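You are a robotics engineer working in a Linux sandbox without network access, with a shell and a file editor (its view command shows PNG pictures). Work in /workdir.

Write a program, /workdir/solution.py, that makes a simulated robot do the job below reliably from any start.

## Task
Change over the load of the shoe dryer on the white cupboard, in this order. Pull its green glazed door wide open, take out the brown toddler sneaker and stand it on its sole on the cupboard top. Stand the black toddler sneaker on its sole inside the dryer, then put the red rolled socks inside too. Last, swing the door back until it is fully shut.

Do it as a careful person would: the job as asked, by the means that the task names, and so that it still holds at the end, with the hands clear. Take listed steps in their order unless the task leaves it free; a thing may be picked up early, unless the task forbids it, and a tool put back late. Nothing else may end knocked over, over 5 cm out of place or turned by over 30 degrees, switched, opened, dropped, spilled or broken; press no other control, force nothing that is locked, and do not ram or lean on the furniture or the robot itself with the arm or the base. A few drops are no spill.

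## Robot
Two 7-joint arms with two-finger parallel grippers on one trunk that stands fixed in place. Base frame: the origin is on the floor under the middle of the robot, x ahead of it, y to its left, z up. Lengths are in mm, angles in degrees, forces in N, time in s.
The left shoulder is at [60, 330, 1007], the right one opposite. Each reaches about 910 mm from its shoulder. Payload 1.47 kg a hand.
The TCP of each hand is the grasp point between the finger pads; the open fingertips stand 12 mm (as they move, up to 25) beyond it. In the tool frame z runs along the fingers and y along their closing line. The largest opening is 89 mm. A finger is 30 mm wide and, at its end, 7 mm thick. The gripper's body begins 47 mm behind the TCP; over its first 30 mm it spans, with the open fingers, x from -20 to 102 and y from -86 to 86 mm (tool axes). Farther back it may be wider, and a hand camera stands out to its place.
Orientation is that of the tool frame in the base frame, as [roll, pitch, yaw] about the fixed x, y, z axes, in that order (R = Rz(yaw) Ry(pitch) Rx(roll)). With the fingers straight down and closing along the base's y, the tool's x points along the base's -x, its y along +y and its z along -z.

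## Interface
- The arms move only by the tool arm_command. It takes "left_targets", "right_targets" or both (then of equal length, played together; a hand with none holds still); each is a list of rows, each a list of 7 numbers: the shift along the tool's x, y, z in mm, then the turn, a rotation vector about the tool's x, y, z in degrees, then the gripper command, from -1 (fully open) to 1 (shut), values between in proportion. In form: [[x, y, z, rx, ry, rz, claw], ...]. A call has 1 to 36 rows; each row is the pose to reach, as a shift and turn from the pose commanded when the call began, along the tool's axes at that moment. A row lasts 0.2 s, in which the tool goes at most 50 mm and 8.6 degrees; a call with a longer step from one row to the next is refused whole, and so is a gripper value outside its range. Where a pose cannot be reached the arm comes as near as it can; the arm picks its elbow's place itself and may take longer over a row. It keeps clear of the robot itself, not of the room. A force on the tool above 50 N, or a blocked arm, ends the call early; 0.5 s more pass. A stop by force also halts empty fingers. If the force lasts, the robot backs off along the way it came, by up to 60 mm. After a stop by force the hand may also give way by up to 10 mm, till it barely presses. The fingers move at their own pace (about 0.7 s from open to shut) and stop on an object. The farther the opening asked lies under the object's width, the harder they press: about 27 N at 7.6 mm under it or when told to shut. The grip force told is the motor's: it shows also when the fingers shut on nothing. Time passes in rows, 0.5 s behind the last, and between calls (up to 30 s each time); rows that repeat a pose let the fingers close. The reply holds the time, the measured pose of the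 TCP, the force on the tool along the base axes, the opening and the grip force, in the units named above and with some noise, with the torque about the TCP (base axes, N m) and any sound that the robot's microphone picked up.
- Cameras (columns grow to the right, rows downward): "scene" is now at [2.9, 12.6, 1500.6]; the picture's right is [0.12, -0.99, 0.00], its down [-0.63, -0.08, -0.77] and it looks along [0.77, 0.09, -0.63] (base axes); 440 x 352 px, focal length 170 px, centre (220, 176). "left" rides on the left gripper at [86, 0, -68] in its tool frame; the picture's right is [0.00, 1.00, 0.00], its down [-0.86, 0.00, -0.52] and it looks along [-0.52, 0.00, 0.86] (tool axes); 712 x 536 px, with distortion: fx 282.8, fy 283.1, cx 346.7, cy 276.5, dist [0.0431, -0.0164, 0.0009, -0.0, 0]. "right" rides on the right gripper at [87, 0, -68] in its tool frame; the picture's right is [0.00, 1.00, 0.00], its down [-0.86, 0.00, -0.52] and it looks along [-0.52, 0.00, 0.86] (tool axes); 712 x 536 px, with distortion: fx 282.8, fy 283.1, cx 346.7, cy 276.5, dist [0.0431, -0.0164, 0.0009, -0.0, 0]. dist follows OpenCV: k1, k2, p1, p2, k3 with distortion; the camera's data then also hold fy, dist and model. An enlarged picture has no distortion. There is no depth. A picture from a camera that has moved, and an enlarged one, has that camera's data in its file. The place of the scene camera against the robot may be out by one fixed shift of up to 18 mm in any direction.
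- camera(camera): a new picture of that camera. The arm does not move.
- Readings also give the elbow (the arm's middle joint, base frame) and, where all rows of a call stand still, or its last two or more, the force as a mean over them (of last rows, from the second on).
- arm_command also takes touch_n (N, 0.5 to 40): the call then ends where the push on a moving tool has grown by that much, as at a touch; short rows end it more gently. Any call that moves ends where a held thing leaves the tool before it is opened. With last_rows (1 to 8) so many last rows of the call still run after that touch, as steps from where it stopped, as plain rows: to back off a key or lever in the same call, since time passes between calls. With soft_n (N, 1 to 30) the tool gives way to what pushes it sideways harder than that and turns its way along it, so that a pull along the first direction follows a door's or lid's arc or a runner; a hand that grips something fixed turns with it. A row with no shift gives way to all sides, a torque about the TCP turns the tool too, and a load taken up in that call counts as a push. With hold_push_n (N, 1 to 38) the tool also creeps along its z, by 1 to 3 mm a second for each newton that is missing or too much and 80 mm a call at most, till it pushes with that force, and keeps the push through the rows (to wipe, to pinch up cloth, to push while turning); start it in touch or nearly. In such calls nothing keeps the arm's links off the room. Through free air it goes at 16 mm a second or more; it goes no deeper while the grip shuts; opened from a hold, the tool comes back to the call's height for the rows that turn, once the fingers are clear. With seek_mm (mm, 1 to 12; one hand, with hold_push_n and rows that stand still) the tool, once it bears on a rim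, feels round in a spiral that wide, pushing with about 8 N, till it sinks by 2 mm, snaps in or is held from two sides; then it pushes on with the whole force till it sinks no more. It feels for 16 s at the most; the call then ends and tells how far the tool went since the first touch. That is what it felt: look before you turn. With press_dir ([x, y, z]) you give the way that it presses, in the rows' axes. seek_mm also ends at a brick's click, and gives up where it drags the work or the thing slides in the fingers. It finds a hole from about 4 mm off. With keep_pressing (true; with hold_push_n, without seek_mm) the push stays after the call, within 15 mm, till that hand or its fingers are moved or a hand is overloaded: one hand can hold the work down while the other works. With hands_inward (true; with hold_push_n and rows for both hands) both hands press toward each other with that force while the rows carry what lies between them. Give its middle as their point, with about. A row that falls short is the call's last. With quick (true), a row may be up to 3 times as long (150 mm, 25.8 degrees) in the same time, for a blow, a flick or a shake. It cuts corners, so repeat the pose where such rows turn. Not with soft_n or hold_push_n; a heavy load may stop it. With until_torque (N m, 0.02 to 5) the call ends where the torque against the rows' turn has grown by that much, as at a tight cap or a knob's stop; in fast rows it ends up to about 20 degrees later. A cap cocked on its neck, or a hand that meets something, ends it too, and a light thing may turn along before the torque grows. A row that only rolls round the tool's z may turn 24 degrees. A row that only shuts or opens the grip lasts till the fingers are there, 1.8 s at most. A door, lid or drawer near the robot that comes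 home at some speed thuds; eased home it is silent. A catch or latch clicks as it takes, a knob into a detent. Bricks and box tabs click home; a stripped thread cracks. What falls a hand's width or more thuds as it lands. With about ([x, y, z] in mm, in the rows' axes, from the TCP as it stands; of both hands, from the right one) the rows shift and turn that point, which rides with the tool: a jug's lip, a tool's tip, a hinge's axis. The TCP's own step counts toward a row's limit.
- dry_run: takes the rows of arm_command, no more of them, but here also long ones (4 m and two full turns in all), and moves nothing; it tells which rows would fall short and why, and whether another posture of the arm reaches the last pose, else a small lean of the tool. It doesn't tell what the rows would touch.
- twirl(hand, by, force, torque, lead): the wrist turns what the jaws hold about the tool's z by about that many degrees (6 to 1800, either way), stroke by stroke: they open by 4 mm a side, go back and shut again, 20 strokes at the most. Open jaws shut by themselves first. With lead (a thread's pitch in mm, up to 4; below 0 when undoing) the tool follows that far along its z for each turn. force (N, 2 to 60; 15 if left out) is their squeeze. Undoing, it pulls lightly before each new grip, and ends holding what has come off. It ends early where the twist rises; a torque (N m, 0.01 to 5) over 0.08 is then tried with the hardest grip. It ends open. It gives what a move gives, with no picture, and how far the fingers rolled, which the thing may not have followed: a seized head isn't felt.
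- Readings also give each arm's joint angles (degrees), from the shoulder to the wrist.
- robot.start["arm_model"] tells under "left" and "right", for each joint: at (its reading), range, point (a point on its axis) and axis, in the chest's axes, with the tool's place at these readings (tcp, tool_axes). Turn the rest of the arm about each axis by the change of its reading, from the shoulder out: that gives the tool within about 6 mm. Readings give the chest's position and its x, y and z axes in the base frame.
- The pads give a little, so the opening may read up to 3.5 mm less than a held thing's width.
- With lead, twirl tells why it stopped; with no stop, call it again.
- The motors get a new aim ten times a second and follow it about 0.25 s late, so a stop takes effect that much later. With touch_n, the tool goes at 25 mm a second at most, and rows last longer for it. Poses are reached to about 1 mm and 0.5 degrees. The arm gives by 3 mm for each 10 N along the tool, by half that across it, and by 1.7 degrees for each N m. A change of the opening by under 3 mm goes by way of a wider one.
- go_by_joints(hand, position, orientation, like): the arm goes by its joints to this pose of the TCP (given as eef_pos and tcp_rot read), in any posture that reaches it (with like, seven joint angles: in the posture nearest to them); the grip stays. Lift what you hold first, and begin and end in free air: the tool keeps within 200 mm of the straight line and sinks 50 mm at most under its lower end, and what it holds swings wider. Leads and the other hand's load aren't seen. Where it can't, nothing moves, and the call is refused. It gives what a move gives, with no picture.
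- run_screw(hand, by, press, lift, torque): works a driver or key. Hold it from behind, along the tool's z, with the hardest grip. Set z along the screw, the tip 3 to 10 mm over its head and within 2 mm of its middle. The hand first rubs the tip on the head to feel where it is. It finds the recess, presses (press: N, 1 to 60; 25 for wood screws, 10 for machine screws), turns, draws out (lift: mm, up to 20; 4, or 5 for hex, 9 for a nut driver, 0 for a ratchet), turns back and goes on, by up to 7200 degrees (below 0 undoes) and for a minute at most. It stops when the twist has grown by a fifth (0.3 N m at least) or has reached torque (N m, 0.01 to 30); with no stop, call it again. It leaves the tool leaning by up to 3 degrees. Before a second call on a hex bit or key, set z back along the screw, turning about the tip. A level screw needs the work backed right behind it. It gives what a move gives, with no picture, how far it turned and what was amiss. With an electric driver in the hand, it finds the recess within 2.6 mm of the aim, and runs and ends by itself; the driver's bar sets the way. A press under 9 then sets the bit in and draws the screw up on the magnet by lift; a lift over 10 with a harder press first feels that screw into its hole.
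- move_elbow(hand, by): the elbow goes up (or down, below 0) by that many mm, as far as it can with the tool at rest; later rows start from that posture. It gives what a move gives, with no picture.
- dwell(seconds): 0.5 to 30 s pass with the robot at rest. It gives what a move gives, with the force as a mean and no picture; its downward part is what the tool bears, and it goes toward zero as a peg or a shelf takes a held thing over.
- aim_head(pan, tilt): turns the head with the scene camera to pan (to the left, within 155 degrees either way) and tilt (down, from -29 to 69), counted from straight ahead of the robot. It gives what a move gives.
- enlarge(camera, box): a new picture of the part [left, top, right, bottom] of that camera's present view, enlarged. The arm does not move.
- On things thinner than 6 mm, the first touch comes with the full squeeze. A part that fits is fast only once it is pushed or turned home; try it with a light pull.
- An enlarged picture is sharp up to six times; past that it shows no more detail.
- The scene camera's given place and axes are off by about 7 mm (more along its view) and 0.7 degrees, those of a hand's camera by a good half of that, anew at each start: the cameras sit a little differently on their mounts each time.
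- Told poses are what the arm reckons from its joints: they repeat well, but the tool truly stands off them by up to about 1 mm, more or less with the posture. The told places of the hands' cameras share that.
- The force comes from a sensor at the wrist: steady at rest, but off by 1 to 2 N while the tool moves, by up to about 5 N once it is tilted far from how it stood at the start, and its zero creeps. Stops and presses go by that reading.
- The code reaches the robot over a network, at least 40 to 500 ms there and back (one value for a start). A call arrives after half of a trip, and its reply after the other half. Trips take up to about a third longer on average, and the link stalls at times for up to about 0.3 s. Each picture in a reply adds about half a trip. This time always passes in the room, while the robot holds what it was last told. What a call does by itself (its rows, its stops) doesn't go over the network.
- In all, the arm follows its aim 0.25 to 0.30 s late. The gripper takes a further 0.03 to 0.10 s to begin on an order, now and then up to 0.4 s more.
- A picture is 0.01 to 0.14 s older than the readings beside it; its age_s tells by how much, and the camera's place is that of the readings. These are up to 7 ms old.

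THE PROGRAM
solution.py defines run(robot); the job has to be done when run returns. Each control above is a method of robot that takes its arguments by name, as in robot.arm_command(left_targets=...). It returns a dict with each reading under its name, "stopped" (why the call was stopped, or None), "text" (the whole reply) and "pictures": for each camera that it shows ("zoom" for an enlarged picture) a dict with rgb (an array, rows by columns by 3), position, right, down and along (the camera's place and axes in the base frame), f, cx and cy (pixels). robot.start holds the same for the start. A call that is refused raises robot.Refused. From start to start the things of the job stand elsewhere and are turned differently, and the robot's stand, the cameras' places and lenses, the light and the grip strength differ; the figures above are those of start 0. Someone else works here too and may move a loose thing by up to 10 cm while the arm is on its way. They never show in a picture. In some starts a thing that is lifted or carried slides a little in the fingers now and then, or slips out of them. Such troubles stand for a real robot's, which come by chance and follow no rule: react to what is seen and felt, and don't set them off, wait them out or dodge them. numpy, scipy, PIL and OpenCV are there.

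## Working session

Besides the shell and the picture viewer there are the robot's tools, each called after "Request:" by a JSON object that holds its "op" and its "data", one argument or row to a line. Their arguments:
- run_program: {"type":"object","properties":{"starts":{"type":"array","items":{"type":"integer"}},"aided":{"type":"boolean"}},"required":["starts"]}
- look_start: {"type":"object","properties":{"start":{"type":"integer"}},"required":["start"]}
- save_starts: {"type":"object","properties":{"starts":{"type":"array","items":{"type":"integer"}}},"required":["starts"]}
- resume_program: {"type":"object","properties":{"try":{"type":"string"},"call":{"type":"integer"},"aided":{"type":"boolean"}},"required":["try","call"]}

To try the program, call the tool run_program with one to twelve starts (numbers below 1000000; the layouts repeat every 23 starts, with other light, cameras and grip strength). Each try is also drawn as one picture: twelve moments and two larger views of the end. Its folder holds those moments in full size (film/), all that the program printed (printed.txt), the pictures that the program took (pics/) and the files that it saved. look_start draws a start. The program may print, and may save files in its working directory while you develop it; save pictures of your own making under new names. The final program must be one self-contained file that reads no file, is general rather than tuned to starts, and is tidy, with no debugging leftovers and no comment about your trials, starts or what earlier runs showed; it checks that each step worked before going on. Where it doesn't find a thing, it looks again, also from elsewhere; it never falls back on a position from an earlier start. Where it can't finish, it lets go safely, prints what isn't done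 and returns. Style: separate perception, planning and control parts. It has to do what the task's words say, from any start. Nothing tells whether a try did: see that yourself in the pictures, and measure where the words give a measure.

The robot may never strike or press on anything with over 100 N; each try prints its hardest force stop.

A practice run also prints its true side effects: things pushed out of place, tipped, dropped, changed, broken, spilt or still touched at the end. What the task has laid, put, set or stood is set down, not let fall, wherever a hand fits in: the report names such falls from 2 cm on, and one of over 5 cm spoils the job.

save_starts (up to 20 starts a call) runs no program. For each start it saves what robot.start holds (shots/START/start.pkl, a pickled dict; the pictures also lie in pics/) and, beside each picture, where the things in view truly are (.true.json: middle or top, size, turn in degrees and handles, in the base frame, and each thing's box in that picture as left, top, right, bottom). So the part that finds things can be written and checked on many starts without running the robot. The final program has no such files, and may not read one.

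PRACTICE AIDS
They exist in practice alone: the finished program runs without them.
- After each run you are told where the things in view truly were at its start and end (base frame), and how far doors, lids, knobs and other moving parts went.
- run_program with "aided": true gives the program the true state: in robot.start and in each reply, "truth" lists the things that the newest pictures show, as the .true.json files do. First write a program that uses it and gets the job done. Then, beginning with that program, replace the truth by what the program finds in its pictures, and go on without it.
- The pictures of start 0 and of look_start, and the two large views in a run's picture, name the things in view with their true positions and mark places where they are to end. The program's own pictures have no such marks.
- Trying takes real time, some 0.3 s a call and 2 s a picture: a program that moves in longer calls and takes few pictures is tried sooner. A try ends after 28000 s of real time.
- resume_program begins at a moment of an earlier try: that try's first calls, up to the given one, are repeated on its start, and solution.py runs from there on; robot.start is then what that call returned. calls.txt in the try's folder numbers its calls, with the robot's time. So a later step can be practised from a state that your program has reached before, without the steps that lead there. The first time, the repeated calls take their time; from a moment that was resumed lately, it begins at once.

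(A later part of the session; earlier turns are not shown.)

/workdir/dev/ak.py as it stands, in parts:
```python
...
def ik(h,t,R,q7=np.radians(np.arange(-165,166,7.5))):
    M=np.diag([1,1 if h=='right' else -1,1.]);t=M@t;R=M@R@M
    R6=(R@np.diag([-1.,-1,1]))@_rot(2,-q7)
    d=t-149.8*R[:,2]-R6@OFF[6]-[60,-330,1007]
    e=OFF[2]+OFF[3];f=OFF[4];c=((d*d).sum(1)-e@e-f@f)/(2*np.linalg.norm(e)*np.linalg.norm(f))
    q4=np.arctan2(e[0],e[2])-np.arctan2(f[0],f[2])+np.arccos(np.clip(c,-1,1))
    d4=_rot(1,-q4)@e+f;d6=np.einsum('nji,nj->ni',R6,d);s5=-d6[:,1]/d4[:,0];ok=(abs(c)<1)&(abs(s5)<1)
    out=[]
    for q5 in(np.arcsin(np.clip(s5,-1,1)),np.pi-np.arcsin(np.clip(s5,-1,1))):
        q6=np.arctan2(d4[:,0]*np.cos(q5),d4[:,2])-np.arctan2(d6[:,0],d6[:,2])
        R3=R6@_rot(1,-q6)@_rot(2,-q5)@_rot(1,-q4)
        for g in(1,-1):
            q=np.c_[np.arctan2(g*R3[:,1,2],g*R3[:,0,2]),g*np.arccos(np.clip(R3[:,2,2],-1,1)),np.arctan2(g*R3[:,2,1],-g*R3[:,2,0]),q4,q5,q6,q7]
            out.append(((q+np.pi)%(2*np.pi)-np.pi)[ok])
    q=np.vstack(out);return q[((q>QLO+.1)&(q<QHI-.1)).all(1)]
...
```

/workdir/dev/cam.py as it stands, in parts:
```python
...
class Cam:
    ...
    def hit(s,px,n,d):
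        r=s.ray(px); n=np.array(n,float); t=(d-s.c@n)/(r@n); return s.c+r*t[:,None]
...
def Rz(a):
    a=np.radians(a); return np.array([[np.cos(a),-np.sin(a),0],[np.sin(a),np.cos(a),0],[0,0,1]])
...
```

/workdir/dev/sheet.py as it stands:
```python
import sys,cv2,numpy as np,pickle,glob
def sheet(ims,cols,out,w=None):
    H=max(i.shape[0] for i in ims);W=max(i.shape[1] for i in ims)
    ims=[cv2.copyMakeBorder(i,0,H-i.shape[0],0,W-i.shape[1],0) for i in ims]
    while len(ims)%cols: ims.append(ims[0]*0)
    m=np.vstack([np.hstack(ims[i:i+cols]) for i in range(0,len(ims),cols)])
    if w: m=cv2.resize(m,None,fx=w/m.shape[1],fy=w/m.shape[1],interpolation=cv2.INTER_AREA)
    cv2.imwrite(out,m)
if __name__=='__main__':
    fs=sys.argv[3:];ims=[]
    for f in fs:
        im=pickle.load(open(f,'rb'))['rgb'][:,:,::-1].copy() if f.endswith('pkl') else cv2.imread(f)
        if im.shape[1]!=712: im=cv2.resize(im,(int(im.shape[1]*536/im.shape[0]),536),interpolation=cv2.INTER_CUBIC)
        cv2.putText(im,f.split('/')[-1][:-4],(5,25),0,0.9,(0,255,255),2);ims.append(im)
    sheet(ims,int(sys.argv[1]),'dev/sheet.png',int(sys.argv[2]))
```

View /workdir/dev/sheet.png

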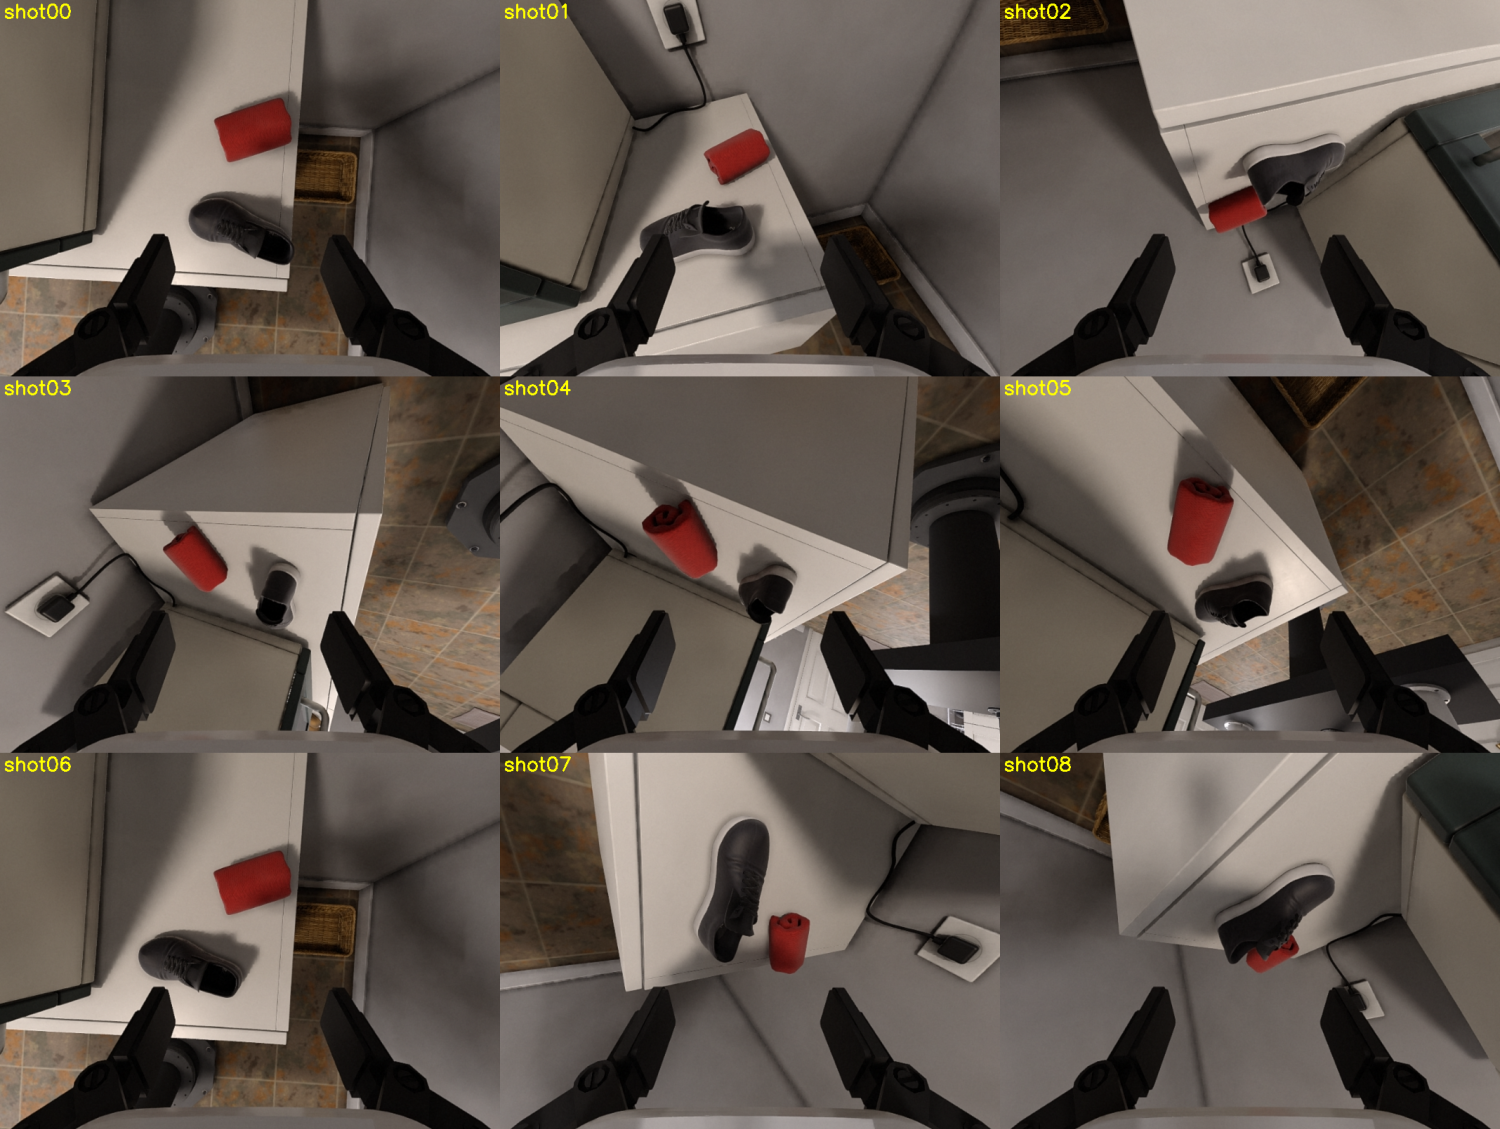

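```bash
cd /workdir; cat > dev/hull.py <<'E'
import sys,pickle,glob,copy
from cam import *
from base import rpy
from scipy.spatial.transform import Rotation as Rot
from scipy.optimize import minimize
from sheet import sheet
S=[pickle.load(open(f,'rb')) for f in sorted(glob.glob('runs/008*/shot*.pkl'))][1:]
def masks(rgb):
    g=cv2.GaussianBlur(rgb,(0,0),.8).astype(float);r,gr,b=g.transpose(2,0,1)
    red=(r>1.7*gr)&(r>45); dark=(g.max(2)<72)&~red
    spec=cv2.morphologyEx(dark.astype(np.uint8),cv2.MORPH_CLOSE,np.ones((9,9)))>0
    dk=g.max(2)<45
    return cv2.morphologyEx((red|dk).astype(np.uint8),cv2.MORPH_CLOSE,np.ones((7,7))),(spec|red).astype(np.uint8)
M=[[cv2.GaussianBlur(m.astype(np.float32),(0,0),1) for m in masks(s['rgb'])] for s in S]
def cams(x):
    out=[]
    for s in S:
        c=Cam(s);c.c=c.c+x[:3]@c.R;c.R=Rot.from_rotvec(x[3:]/5,degrees=True).as_matrix()@c.R;out.append(c)
    return out
def grid(k,c,yaw,ext):
    G=np.stack(np.meshgrid(np.arange(-ext[0],ext[0]+.1,k),np.arange(-ext[1],ext[1]+.1,k),np.arange(0,ext[2]+.1,k),indexing='ij'),-1)
    return G,G.reshape(-1,3)@Rz(yaw).T+[c[0],c[1],800]
def occ(P,cs,i):
    o=np.ones(len(P))
    for c,m in zip(cs,M):
        q=(P-c.c)@c.R.T;x=q[:,:2]/q[:,2:];r2=(x*x).sum(1,keepdims=True);x=x*(1+.0431*r2-.0164*r2**2)*283+[346.7,276.5]
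        from scipy.ndimage import map_coordinates
        o=np.minimum(o,map_coordinates(m[i],x.T[::-1],order=1))
    return o
O=[((725,-333),-69,(60,50,80)),((610,-260),75,(80,40,80))]
Ps=[grid(4,*o)[1] for o in O]
f=lambda x:-sum(occ(Ps[i],cams(x),i).sum() for i in(0,1))+(x@x)*1
r=minimize(f,np.zeros(6),method='Powell',options=dict(xtol=.1,ftol=1e-3));print(r.x,f(np.zeros(6)),r.fun)
ims=[]
for i in(0,1):
    G,P=grid(1.5,*O[i]);V=(occ(P,cams(r.x),i)>.4).reshape(G.shape[:3]);np.savez(f'dev/hull{i}.npz',G=G,V=V)
    for ax in(2,1,0):
        im=V.sum(ax).T[::-1].astype(float);im=((im>0)*(80+175*im/im.max())).astype(np.uint8);ims.append(cv2.cvtColor(cv2.resize(im,None,fx=3,fy=3,interpolation=0),cv2.COLOR_GRAY2BGR))
    p=G[V]
    for x in np.arange(-75,76,10.5):
        q=p[abs(p[:,0]-x)<1]
        if len(q):
            print(i,x,'z',q[:,2].min(),q[:,2].max(),'|',*[f'{z}:({q[abs(q[:,2]-z)<1,1].min():.0f},{q[abs(q[:,2]-z)<1,1].max():.0f})' for z in(6,15,24,33,42,51,60) if (abs(q[:,2]-z)<1).any()])
sheet(ims,3,'dev/sheet.png')
E
python3 dev/hull.py
```

```text
[ -2.4  -1.9 -43.3   1.4   0.1   0.9] -6558.086086257517 -8526.188804592502
0 -43.5 z 0.0 57.0 | 6:(-10,-0) 15:(-16,26) 24:(-22,30) 33:(-20,30) 42:(-16,31) 51:(-8,24)
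0 -33.0 z 0.0 60.0 | 6:(-14,40) 15:(-20,40) 24:(-24,42) 33:(-24,40) 42:(-24,36) 51:(-20,28) 60:(-11,-0)
0 -22.5 z 0.0 61.5 | 6:(-16,49) 15:(-22,46) 24:(-24,43) 33:(-24,40) 42:(-24,36) 51:(-26,28) 60:(-23,-0)
0 -12.0 z 0.0 63.0 | 6:(-16,49) 15:(-22,46) 24:(-24,43) 33:(-24,40) 42:(-26,37) 51:(-26,28) 60:(-26,-0)
0 -1.5 z 0.0 66.0 | 6:(-16,49) 15:(-23,48) 24:(-24,43) 33:(-24,40) 42:(-26,37) 51:(-26,28) 60:(-26,-2)
0 9.0 z 0.0 63.0 | 6:(-17,49) 15:(-23,48) 24:(-24,43) 33:(-24,40) 42:(-26,37) 51:(-26,28) 60:(-26,-0)
0 19.5 z 0.0 63.0 | 6:(-17,49) 15:(-23,46) 24:(-24,43) 33:(-24,40) 42:(-26,37) 51:(-26,26) 60:(-28,-5)
0 30.0 z 0.0 61.5 | 6:(-17,49) 15:(-23,46) 24:(-24,43) 33:(-24,40) 42:(-26,37) 51:(-26,28) 60:(-22,-6)
0 40.5 z 0.0 58.5 | 6:(-16,46) 15:(-22,44) 24:(-24,43) 33:(-24,40) 42:(-26,37) 51:(-20,28)
0 51.0 z 0.0 55.5 | 6:(-14,8) 15:(-17,34) 24:(-23,34) 33:(-24,36) 42:(-17,36) 51:(-8,19)
1 -64.5 z 10.5 64.5 | 15:(-10,18) 24:(-8,20) 33:(-10,20) 42:(-7,17) 51:(-6,17) 60:(-2,16)
1 -54.0 z 3.0 60.0 | 6:(-20,-4) 15:(-19,24) 24:(-18,24) 33:(-14,24) 42:(-13,24) 51:(-13,24) 60:(-1,2)
1 -43.5 z 0.0 72.0 | 6:(-22,10) 15:(-20,24) 24:(-18,24) 33:(-14,23) 42:(-14,23) 51:(-12,26) 60:(14,17)
1 -33.0 z 0.0 72.0 | 6:(-22,12) 15:(-20,24) 24:(-18,23) 33:(-18,23) 42:(-16,24) 51:(-10,26) 60:(2,18)
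1 -22.5 z 0.0 76.5 | 6:(-22,11) 15:(-19,23) 24:(-19,23) 33:(-19,24) 42:(-18,26) 51:(-12,26) 60:(-6,20)
1 -12.0 z 0.0 75.0 | 6:(-22,10) 15:(-20,23) 24:(-20,23) 33:(-19,26) 42:(-18,26) 51:(-14,26) 60:(-10,24)
1 -1.5 z 0.0 72.0 | 6:(-24,11) 15:(-24,22) 24:(-22,24) 33:(-20,26) 42:(-18,26) 51:(-16,26) 60:(-10,23)
1 9.0 z 0.0 67.5 | 6:(-25,12) 15:(-25,23) 24:(-24,26) 33:(-20,26) 42:(-18,24) 51:(-13,23) 60:(-4,18)
1 19.5 z 0.0 60.0 | 6:(-26,14) 15:(-25,26) 24:(-24,26) 33:(-20,24) 42:(-14,22) 51:(-7,18) 60:(2,4)
1 30.0 z 0.0 51.0 | 6:(-26,18) 15:(-26,24) 24:(-24,24) 33:(-19,23) 42:(-10,22) 51:(8,10)
1 40.5 z 0.0 42.0 | 6:(-30,23) 15:(-26,24) 24:(-22,24) 33:(-14,24) 42:(8,10)
1 51.0 z 0.0 36.0 | 6:(-26,24) 15:(-25,24) 24:(-19,24) 33:(-6,5)
1 61.5 z 0.0 30.0 | 6:(-24,23) 15:(-24,24) 24:(-14,18)
1 72.0 z 0.0 24.0 | 6:(-22,18) 15:(-18,24) 24:(2,6)
```

View /workdir/dev/sheet.png

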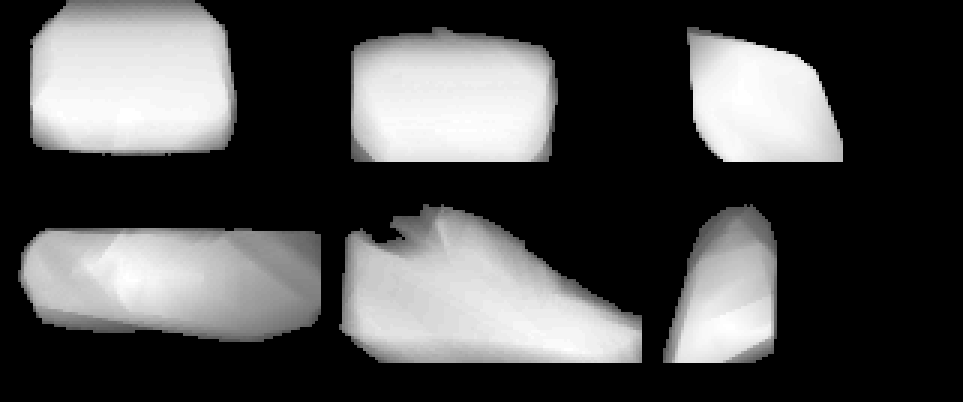

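```bash
mkdir -p /workdir/dev/src; cd /workdir/dev/src; cat > 10_geometry.py <<'E'
"""Change over the load of a shoe dryer with two arms.

Parts: geometry, models of robot and room, perception, planning, control, and the job.
Lengths are in mm, angles in degrees, forces in N; poses are 4 x 4 matrices in the base frame.
"""
from dataclasses import dataclass, field, replace
from itertools import product

import cv2
import numpy as np
from scipy.ndimage import map_coordinates
from scipy.optimize import least_squares, minimize
from scipy.spatial.transform import Rotation


class Failure(Exception):
    """A step could not be done."""


# ======================================================================================
# Geometry
# ======================================================================================

def turn(axis, degrees):
    """Rotation about 'x', 'y' or 'z'; an array of angles gives an array of poses."""
    angle = np.radians(np.asarray(degrees, float))
    i, j = {'x': (1, 2), 'y': (2, 0), 'z': (0, 1)}[axis]
    pose = np.tile(np.eye(4), angle.shape + (1, 1))
    pose[..., i, i] = pose[..., j, j] = np.cos(angle)
    pose[..., j, i] = np.sin(angle)
    pose[..., i, j] = -pose[..., j, i]
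    return pose


def shift(x=0.0, y=0.0, z=0.0):
    vector = np.stack(np.broadcast_arrays(x, y, z), -1)
    pose = np.tile(np.eye(4), vector.shape[:-1] + (1, 1))
    pose[..., :3, 3] = vector
    return pose


def planar(x, y, z, yaw):
    return shift(x, y, z) @ turn('z', yaw)


def pointing(heading, pitch):
    """Tool attitude with the fingers along heading, pitched down, and the camera on top."""
    return turn('z', heading) @ turn('y', 90.0 + np.asarray(pitch)) @ turn('z', 180.0)


def invert(pose):
    out = np.array(pose)
    out[..., :3, :3] = np.swapaxes(pose[..., :3, :3], -1, -2)
    out[..., :3, 3] = -np.einsum('...ij,...j->...i', out[..., :3, :3], pose[..., :3, 3])
    return out


def transform(pose, points):
    """Points (..., n, 3) given in the frame of pose (..., 4, 4), in the outer frame."""
    points = np.asarray(points, float)
    if points.ndim == 1:
        return pose[..., :3, :3] @ points + pose[..., :3, 3]
    return points @ np.swapaxes(pose[..., :3, :3], -1, -2) + pose[..., None, :3, 3]


def moved(pose, vector):
    """The pose shifted along the base axes."""
    return shift(*vector) @ pose


def yaw_of(pose):
    return np.degrees(np.arctan2(pose[..., 1, 0], pose[..., 0, 0]))


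def wrap(degrees):
    return (degrees + 180.0) % 360.0 - 180.0


def rotation_vector(matrix):
    return Rotation.from_matrix(matrix[..., :3, :3]).as_rotvec(degrees=True)


def small_motion(vector):
    """Pose from a shift and a rotation vector."""
    pose = shift(*vector[:3])
    pose[:3, :3] = Rotation.from_rotvec(vector[3:], degrees=True).as_matrix()
    return pose


def separation(a, b):
    """Distance and angle between two poses."""
    between = invert(a) @ b
    return (np.linalg.norm(between[..., :3, 3], axis=-1),
            np.linalg.norm(rotation_vector(between), axis=-1))


def blend(a, b, share):
    between = invert(a) @ b
    return a @ small_motion(share * np.r_[between[:3, 3], rotation_vector(between)])


def subdivide(waypoints, step=20.0, angle=6.0):
    """Poses along the straight lines between the waypoints."""
    poses = [waypoints[0]]
    for a, b in zip(waypoints, waypoints[1:]):
        far, turned = separation(a, b)
        count = int(np.ceil(max(far / step, turned / angle)))
        poses += [blend(a, b, (i + 1) / count) for i in range(count)]
    return np.array(poses)


@dataclass
class Balls:
    """Spheres that stand in for a body: centres (..., n, 3) and radii (n)."""
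    centres: np.ndarray
    radii: np.ndarray

    def at(self, pose):
        return Balls(transform(pose, self.centres), self.radii)

    def gap(self, solids):
        """Least distance to any of the solids."""
        gaps = np.full(self.centres.shape[:-2], 500.0)
        for solid in solids:
            gaps = np.minimum(gaps, (solid.distance(self.centres) - self.radii).min(-1))
        return gaps

    def gap_to_balls(self, other):
        apart = self.centres[..., :, None, :] - other.centres[..., None, :, :]
        reach = self.radii[:, None] + other.radii
        return (np.sqrt((apart ** 2).sum(-1)) - reach).min((-1, -2))


@dataclass
class Box:
    """The block from low to high in the frame of pose."""
    pose: np.ndarray
    low: tuple
    high: tuple

    def distance(self, points):
        local = transform(invert(self.pose), points)
        beyond = np.maximum(self.low - local, local - self.high)
        outside = np.sqrt((np.maximum(beyond, 0.0) ** 2).sum(-1))
        return outside + np.minimum(beyond.max(-1), 0.0)

    def corners(self):
        return transform(self.pose, list(product(*zip(self.low, self.high))))
E
cat > 20_robot.py <<'E'


# ======================================================================================
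# Model of the robot
# ======================================================================================

HANDS = ('right', 'left')
OPEN = 88.9
FINGER_WIDTH = 30.0
SHOULDER = np.array([60.0, -330.0, 1007.0])
LINKS = np.array([[0, 0, 0], [0, 0, 0], [0, 0, 293], [52.5, 0, 0], [-77.5, 0, 342.5],
                  [0, 0, 0], [-76, 0, 97], [0, 0, 149.8]], float)
JOINT_LOW = np.array([-175, -116, -175, -3, -175, -95, -175], float)
JOINT_HIGH = np.array([175, 118, 175, 181, 175, 178, 175], float)
EASY_POSTURE = np.array([15, -20, -10, 110, 0, 55, 0], float)
PARKED = np.array([-25, -45, 0, 115, 0, 75, 0], float)
CAMERA_ON_TOOL = np.array([[0, -0.856, -0.517, 86.5], [1, 0, 0, 0], [0, -0.517, 0.856, -68],
                           [0, 0, 0, 1]])
STAND = [Box(np.eye(4), (-160, -470, 690), (170, 470, 745)),
         Box(np.eye(4), (-120, -45, 740), (30, 45, 1400)),
         Box(np.eye(4), (-130, -90, 1400), (70, 90, 1600))]
# Capsules of the right arm: link, one end, the other end, radius.
CAPSULES = [(0, (0, 0, -230), (0, 0, 0), 50), (0, (0, 0, 0), (0, 85, 0), 52),
            (1, (0, 90, 0), (0, 85, 125), 47), (1, (0, 45, 130), (0, 0, 140), 50),
            (1, (0, 0, 180), (0, 0, 240), 50), (2, (25, 0, -30), (52, 0, 0), 52),
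            (2, (52, -30, 0), (52, -60, 0), 50), (3, (-20, -68, 25), (-70, -55, 95), 44),
            (3, (-77, 0, 100), (-77, 0, 210), 47), (4, (0, -45, -105), (0, -52, -35), 37),
            (4, (0, 20, 0), (0, -42, 0), 45), (5, (-38, 0, 0), (-76, 0, -5), 48),
            (5, (-76, 0, 35), (-76, 0, 85), 43)]


def finger_balls(opening):
    """The two fingers with their linkage, in the tool frame."""
    swing = 0.85 * (1 - opening / OPEN)
    cos, sin = np.cos(swing), np.sin(swing)
    pad, tip = opening / 2, 35.5 * sin + 42 * cos - 30
    half = [(x, pad + 3.5, tip - 4, 4) for x in (-11, 0, 11)]
    half += [(x, pad + 6, tip - back, 6) for x in (-9, 9) for back in (16, 28)]
    half += [(x, pad + 14, tip - 43, 9) for x in (-7, 7)]
    half += [(0, pad + 25, tip - 60, 11), (0, 35 + 41 * cos - 23 * sin, 41 * sin + 23 * cos - 91, 11)]
    rows = np.array([(x, side * y, z, r) for x, y, z, r in half for side in (1, -1)])
    return Balls(rows[:, :3], rows[:, 3])


def palm_balls():
    """The gripper's body with its camera, in the tool frame."""
    rows = [(x, y, -59, 12) for x in (-10, 10) for y in (-40, -20, 0, 20, 40)]
    rows += [(0, y, -82, 27) for y in (-26, 0, 26)]
    rows += [(0, y, -110, 35) for y in (-16, 16)] + [(0, y, -140, 39) for y in (-8, 8)]
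    rows += [(-46, y, z, 14) for y in (-10, 10) for z in (-89, -108)]
    rows += [(96, 0, -80, 23), (62, 0, -107, 11), (0, 0, -170, 42), (0, 46, -167, 10),
             (0, -46, -167, 10)]
    rows = np.array(rows, float)
    return Balls(rows[:, :3], rows[:, 3])


PALM = palm_balls()


def hand_balls(opening):
    fingers = finger_balls(opening)
    return Balls(np.r_[fingers.centres, PALM.centres], np.r_[fingers.radii, PALM.radii])


class Arm:
    """Kinematics and bulk of one arm; the left one is the mirror image of the right."""

    def __init__(self, hand):
        self.side = 1.0 if hand == 'right' else -1.0
        self.mirror = np.array([1.0, self.side, 1.0])
        self.shoulder = SHOULDER * self.mirror
        links, centres, radii = [], [], []
        for link, a, b, radius in CAPSULES:
            count = int(np.ceil(np.linalg.norm(np.subtract(a, b)) / 45)) + 1
            links += [link] * count
            radii += [radius] * count
            centres += list(np.linspace(a, b, count) * self.mirror)
        self.ball_links = np.array(links)
        self.ball_centres, self.ball_radii = np.array(centres), np.array(radii, float)

    def frames(self, joints):
        """Poses (..., 8, 4, 4) of the seven links and the tool."""
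        joints = np.asarray(joints, float)
        pose, out = shift(*self.shoulder), []
        for j in range(7):
            step = turn('y', joints[..., j]) if j % 2 else turn('z', self.side * joints[..., j])
            step[..., :3, 3] = LINKS[j]
            pose = pose @ step
            out.append(pose)
        out.append(pose @ planar(*LINKS[7], 180.0))
        return np.stack(out, -3)

    def tool(self, joints):
        return self.frames(joints)[..., 7, :, :]

    def balls(self, frames, links=range(7)):
        chosen = np.isin(self.ball_links, links)
        of = frames[..., self.ball_links[chosen], :3, :]
        centres = np.einsum('...nij,nj->...ni', of[..., :3], self.ball_centres[chosen])
        return Balls(centres + of[..., 3], self.ball_radii[chosen])

    def overreach(self, poses):
        """How much too far the wrist's centre is at best; below 0 within reach."""
        to_shoulder = transform(invert(poses), self.shoulder)
        across = np.hypot(to_shoulder[..., 0], to_shoulder[..., 1]) + LINKS[6, 0]
        along = to_shoulder[..., 2] + LINKS[6, 2] + LINKS[7, 2]
        span = np.linalg.norm(LINKS[2] + LINKS[3]) + np.linalg.norm(LINKS[4])
        return np.hypot(across, along) - span

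    def postures(self, pose):
        """All joint angles that reach the pose, over a grid of the last joint; easy ones first."""
        def matrix(axis, angle):
            return turn(axis, angle)[..., :3, :3]

        def slope(x, z):
            return np.degrees(np.arctan2(x, z))

        attitude = pose[:3, :3] * np.outer(self.mirror, self.mirror)
        q7 = np.arange(-162.0, 163.0, 4.0)
        r6 = attitude @ matrix('z', 180.0 - q7)
        wrist = pose[:3, 3] * self.mirror - LINKS[7, 2] * attitude[:, 2] - r6 @ LINKS[6] - SHOULDER
        upper, fore = LINKS[2] + LINKS[3], LINKS[4]
        cos = ((wrist ** 2).sum(1) - upper @ upper - fore @ fore) / (
            2 * np.linalg.norm(upper) * np.linalg.norm(fore))
        q4 = slope(*upper[::2]) - slope(*fore[::2]) + np.degrees(np.arccos(np.clip(cos, -1, 1)))
        in4 = matrix('y', -q4) @ upper + fore
        in6 = np.einsum('nji,nj->ni', r6, wrist)
        sin5 = -in6[:, 1] / in4[:, 0]
        solvable = (np.abs(cos) < 1) & (np.abs(sin5) < 1)
        principal = np.degrees(np.arcsin(np.clip(sin5, -1, 1)))
        found = []
        for q5, sign in product((principal, 180 - principal), (1, -1)):
            q6 = slope(in4[:, 0] * np.cos(np.radians(q5)), in4[:, 2]) - slope(in6[:, 0], in6[:, 2])
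            r3 = r6 @ matrix('y', -q6) @ matrix('z', -q5) @ matrix('y', -q4)
            q1 = slope(sign * r3[:, 1, 2], sign * r3[:, 0, 2])
            q2 = sign * np.degrees(np.arccos(np.clip(r3[:, 2, 2], -1, 1)))
            q3 = slope(sign * r3[:, 2, 1], -sign * r3[:, 2, 0])
            found.append(wrap(np.c_[q1, q2, q3, q4, q5, q6, q7])[solvable])
        joints = np.vstack(found)
        joints = joints[self.leeway(joints) > 0]
        return joints[np.argsort(self.strain(joints))]

    @staticmethod
    def leeway(joints):
        """Degrees left to the joints' ends and to a stretched or folded elbow, less a reserve."""
        ends = np.minimum(joints - JOINT_LOW, JOINT_HIGH - joints).min(-1) - 8
        return np.minimum(ends, np.minimum(joints[..., 3] - 36, 168 - joints[..., 3]))

    @staticmethod
    def strain(joints):
        weights = np.array([0.8, 0.5, 0.8, 0.3, 1.0, 0.6, 0.6])
        return np.linalg.norm((joints - EASY_POSTURE) * weights, axis=-1)

    def follow(self, joints, poses):
        """Joint paths (n, k, 7) from n postures along k poses, by least joint motion as the
        robot does it, and for each whether it keeps to the poses without a jump."""
        joints, path = np.array(joints, float), []
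        kept = np.ones(len(joints), bool)
        for pose in poses:
            before = joints
            for _ in range(3):
                frames = self.frames(joints)
                tool = frames[:, 7]
                axes = frames[:, :7, :3, 2] * self.side
                axes[:, 1::2] = frames[:, 1:7:2, :3, 1]
                levers = (tool[:, None, :3, 3] - frames[:, :7, :3, 3]) / 1000
                jacobian = np.concatenate([np.cross(axes, levers), axes], -1)
                twist = np.cross(tool[:, :3, :3], pose[:3, :3], axis=-2).sum(-1) / 2
                error = np.c_[(pose[:3, 3] - tool[:, :3, 3]) / 1000, twist]
                square = np.swapaxes(jacobian, 1, 2) @ jacobian + 1e-5 * np.eye(6)
                step = jacobian @ np.linalg.solve(square, error[..., None])
                joints = joints + np.degrees(step[..., 0])
            kept &= np.linalg.norm(error, axis=1) < 1e-3
            kept &= (np.abs(joints - before).max(1) < 24) & (self.leeway(joints) > 0)
            path.append(joints)
        return np.stack(path, 1), kept


ARMS = {hand: Arm(hand) for hand in HANDS}
E
cd /workdir; cat > dev/t4.py <<'E'
import time
exec(open('dev/src/10_geometry.py').read()+open('dev/src/20_robot.py').read())
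np.set_printoptions(precision=1,suppress=True,linewidth=170)
for h in HANDS:
    a=ARMS[h];q=np.array([20,-30,10,110,-20,50,30.]);T=a.tool(q);t=time.time();Q=a.postures(T);print(len(Q),np.abs(a.tool(Q)-T).max(),time.time()-t,a.overreach(T))
    print(a.tool(PARKED)[:3,3], a.frames(PARKED)[3,:3,3],len(a.ball_radii))
a=ARMS['right'];q=[41.2,-59.4,-31.5,137.4,-36.8,54.6,28.7];T=a.tool(q);t=time.time();p,k=a.follow([q]*20,subdivide([T,moved(T,(0,100,0))]));print(p[0,-1],k[0],time.time()-t)
print(pointing(0,45))
E
python3 dev/t4.py; python3 - <<'E'
import sys; sys.path.insert(0,'/workdir/dev')
from cam import *
from ak import frames
p=pickle.load(open('/workdir/runs/006_start21/shot14.pkl','rb'));c=Cam(p)
k=712/400
print('pole foot',c.hit([[208*k,243*k]],[0,0,1],740), c.hit([[201*k,150*k],[214*k,150*k],[240*k,35*k],[205*k,5*k]],[1,0,0],-60))
p=pickle.load(open('/workdir/runs/006_start21/shot02.pkl','rb'));c=Cam(p)
print('beam',c.hit([[160*k,228*k],[398*k,232*k]],[0,0,1],740))
E
```

```text
69 2.0463630789890885e-12 0.0010135173797607422 -179.5453512225713
[ 358.3 -469.1 1282.7] [ -94.1 -258.1 1251.3] 42
69 1.8189894035458565e-12 0.0007326602935791016 -179.5453512225713
[ 358.3  469.1 1282.7] [ -94.1  258.1 1251.3] 42
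[ 43.3 -51.9 -21.4 138.4 -34.8  51.4  41.2] True 0.004911184310913086
[[ 0.7  0.   0.7  0. ]
 [ 0.  -1.   0.   0. ]
 [ 0.7  0.  -0.7  0. ]
 [ 0.   0.   0.   1. ]]
pole foot [[-101.4    6.3  740. ]] [[ -60.    -5.3 1112.1]
 [ -60.    44.6 1113.8]
 [ -60.   120.9 1454.5]
 [ -60.     6.4 1575.4]]
beam [[ 187.   459.3  740. ]
 [ 177.6 -408.2  740. ]]
```

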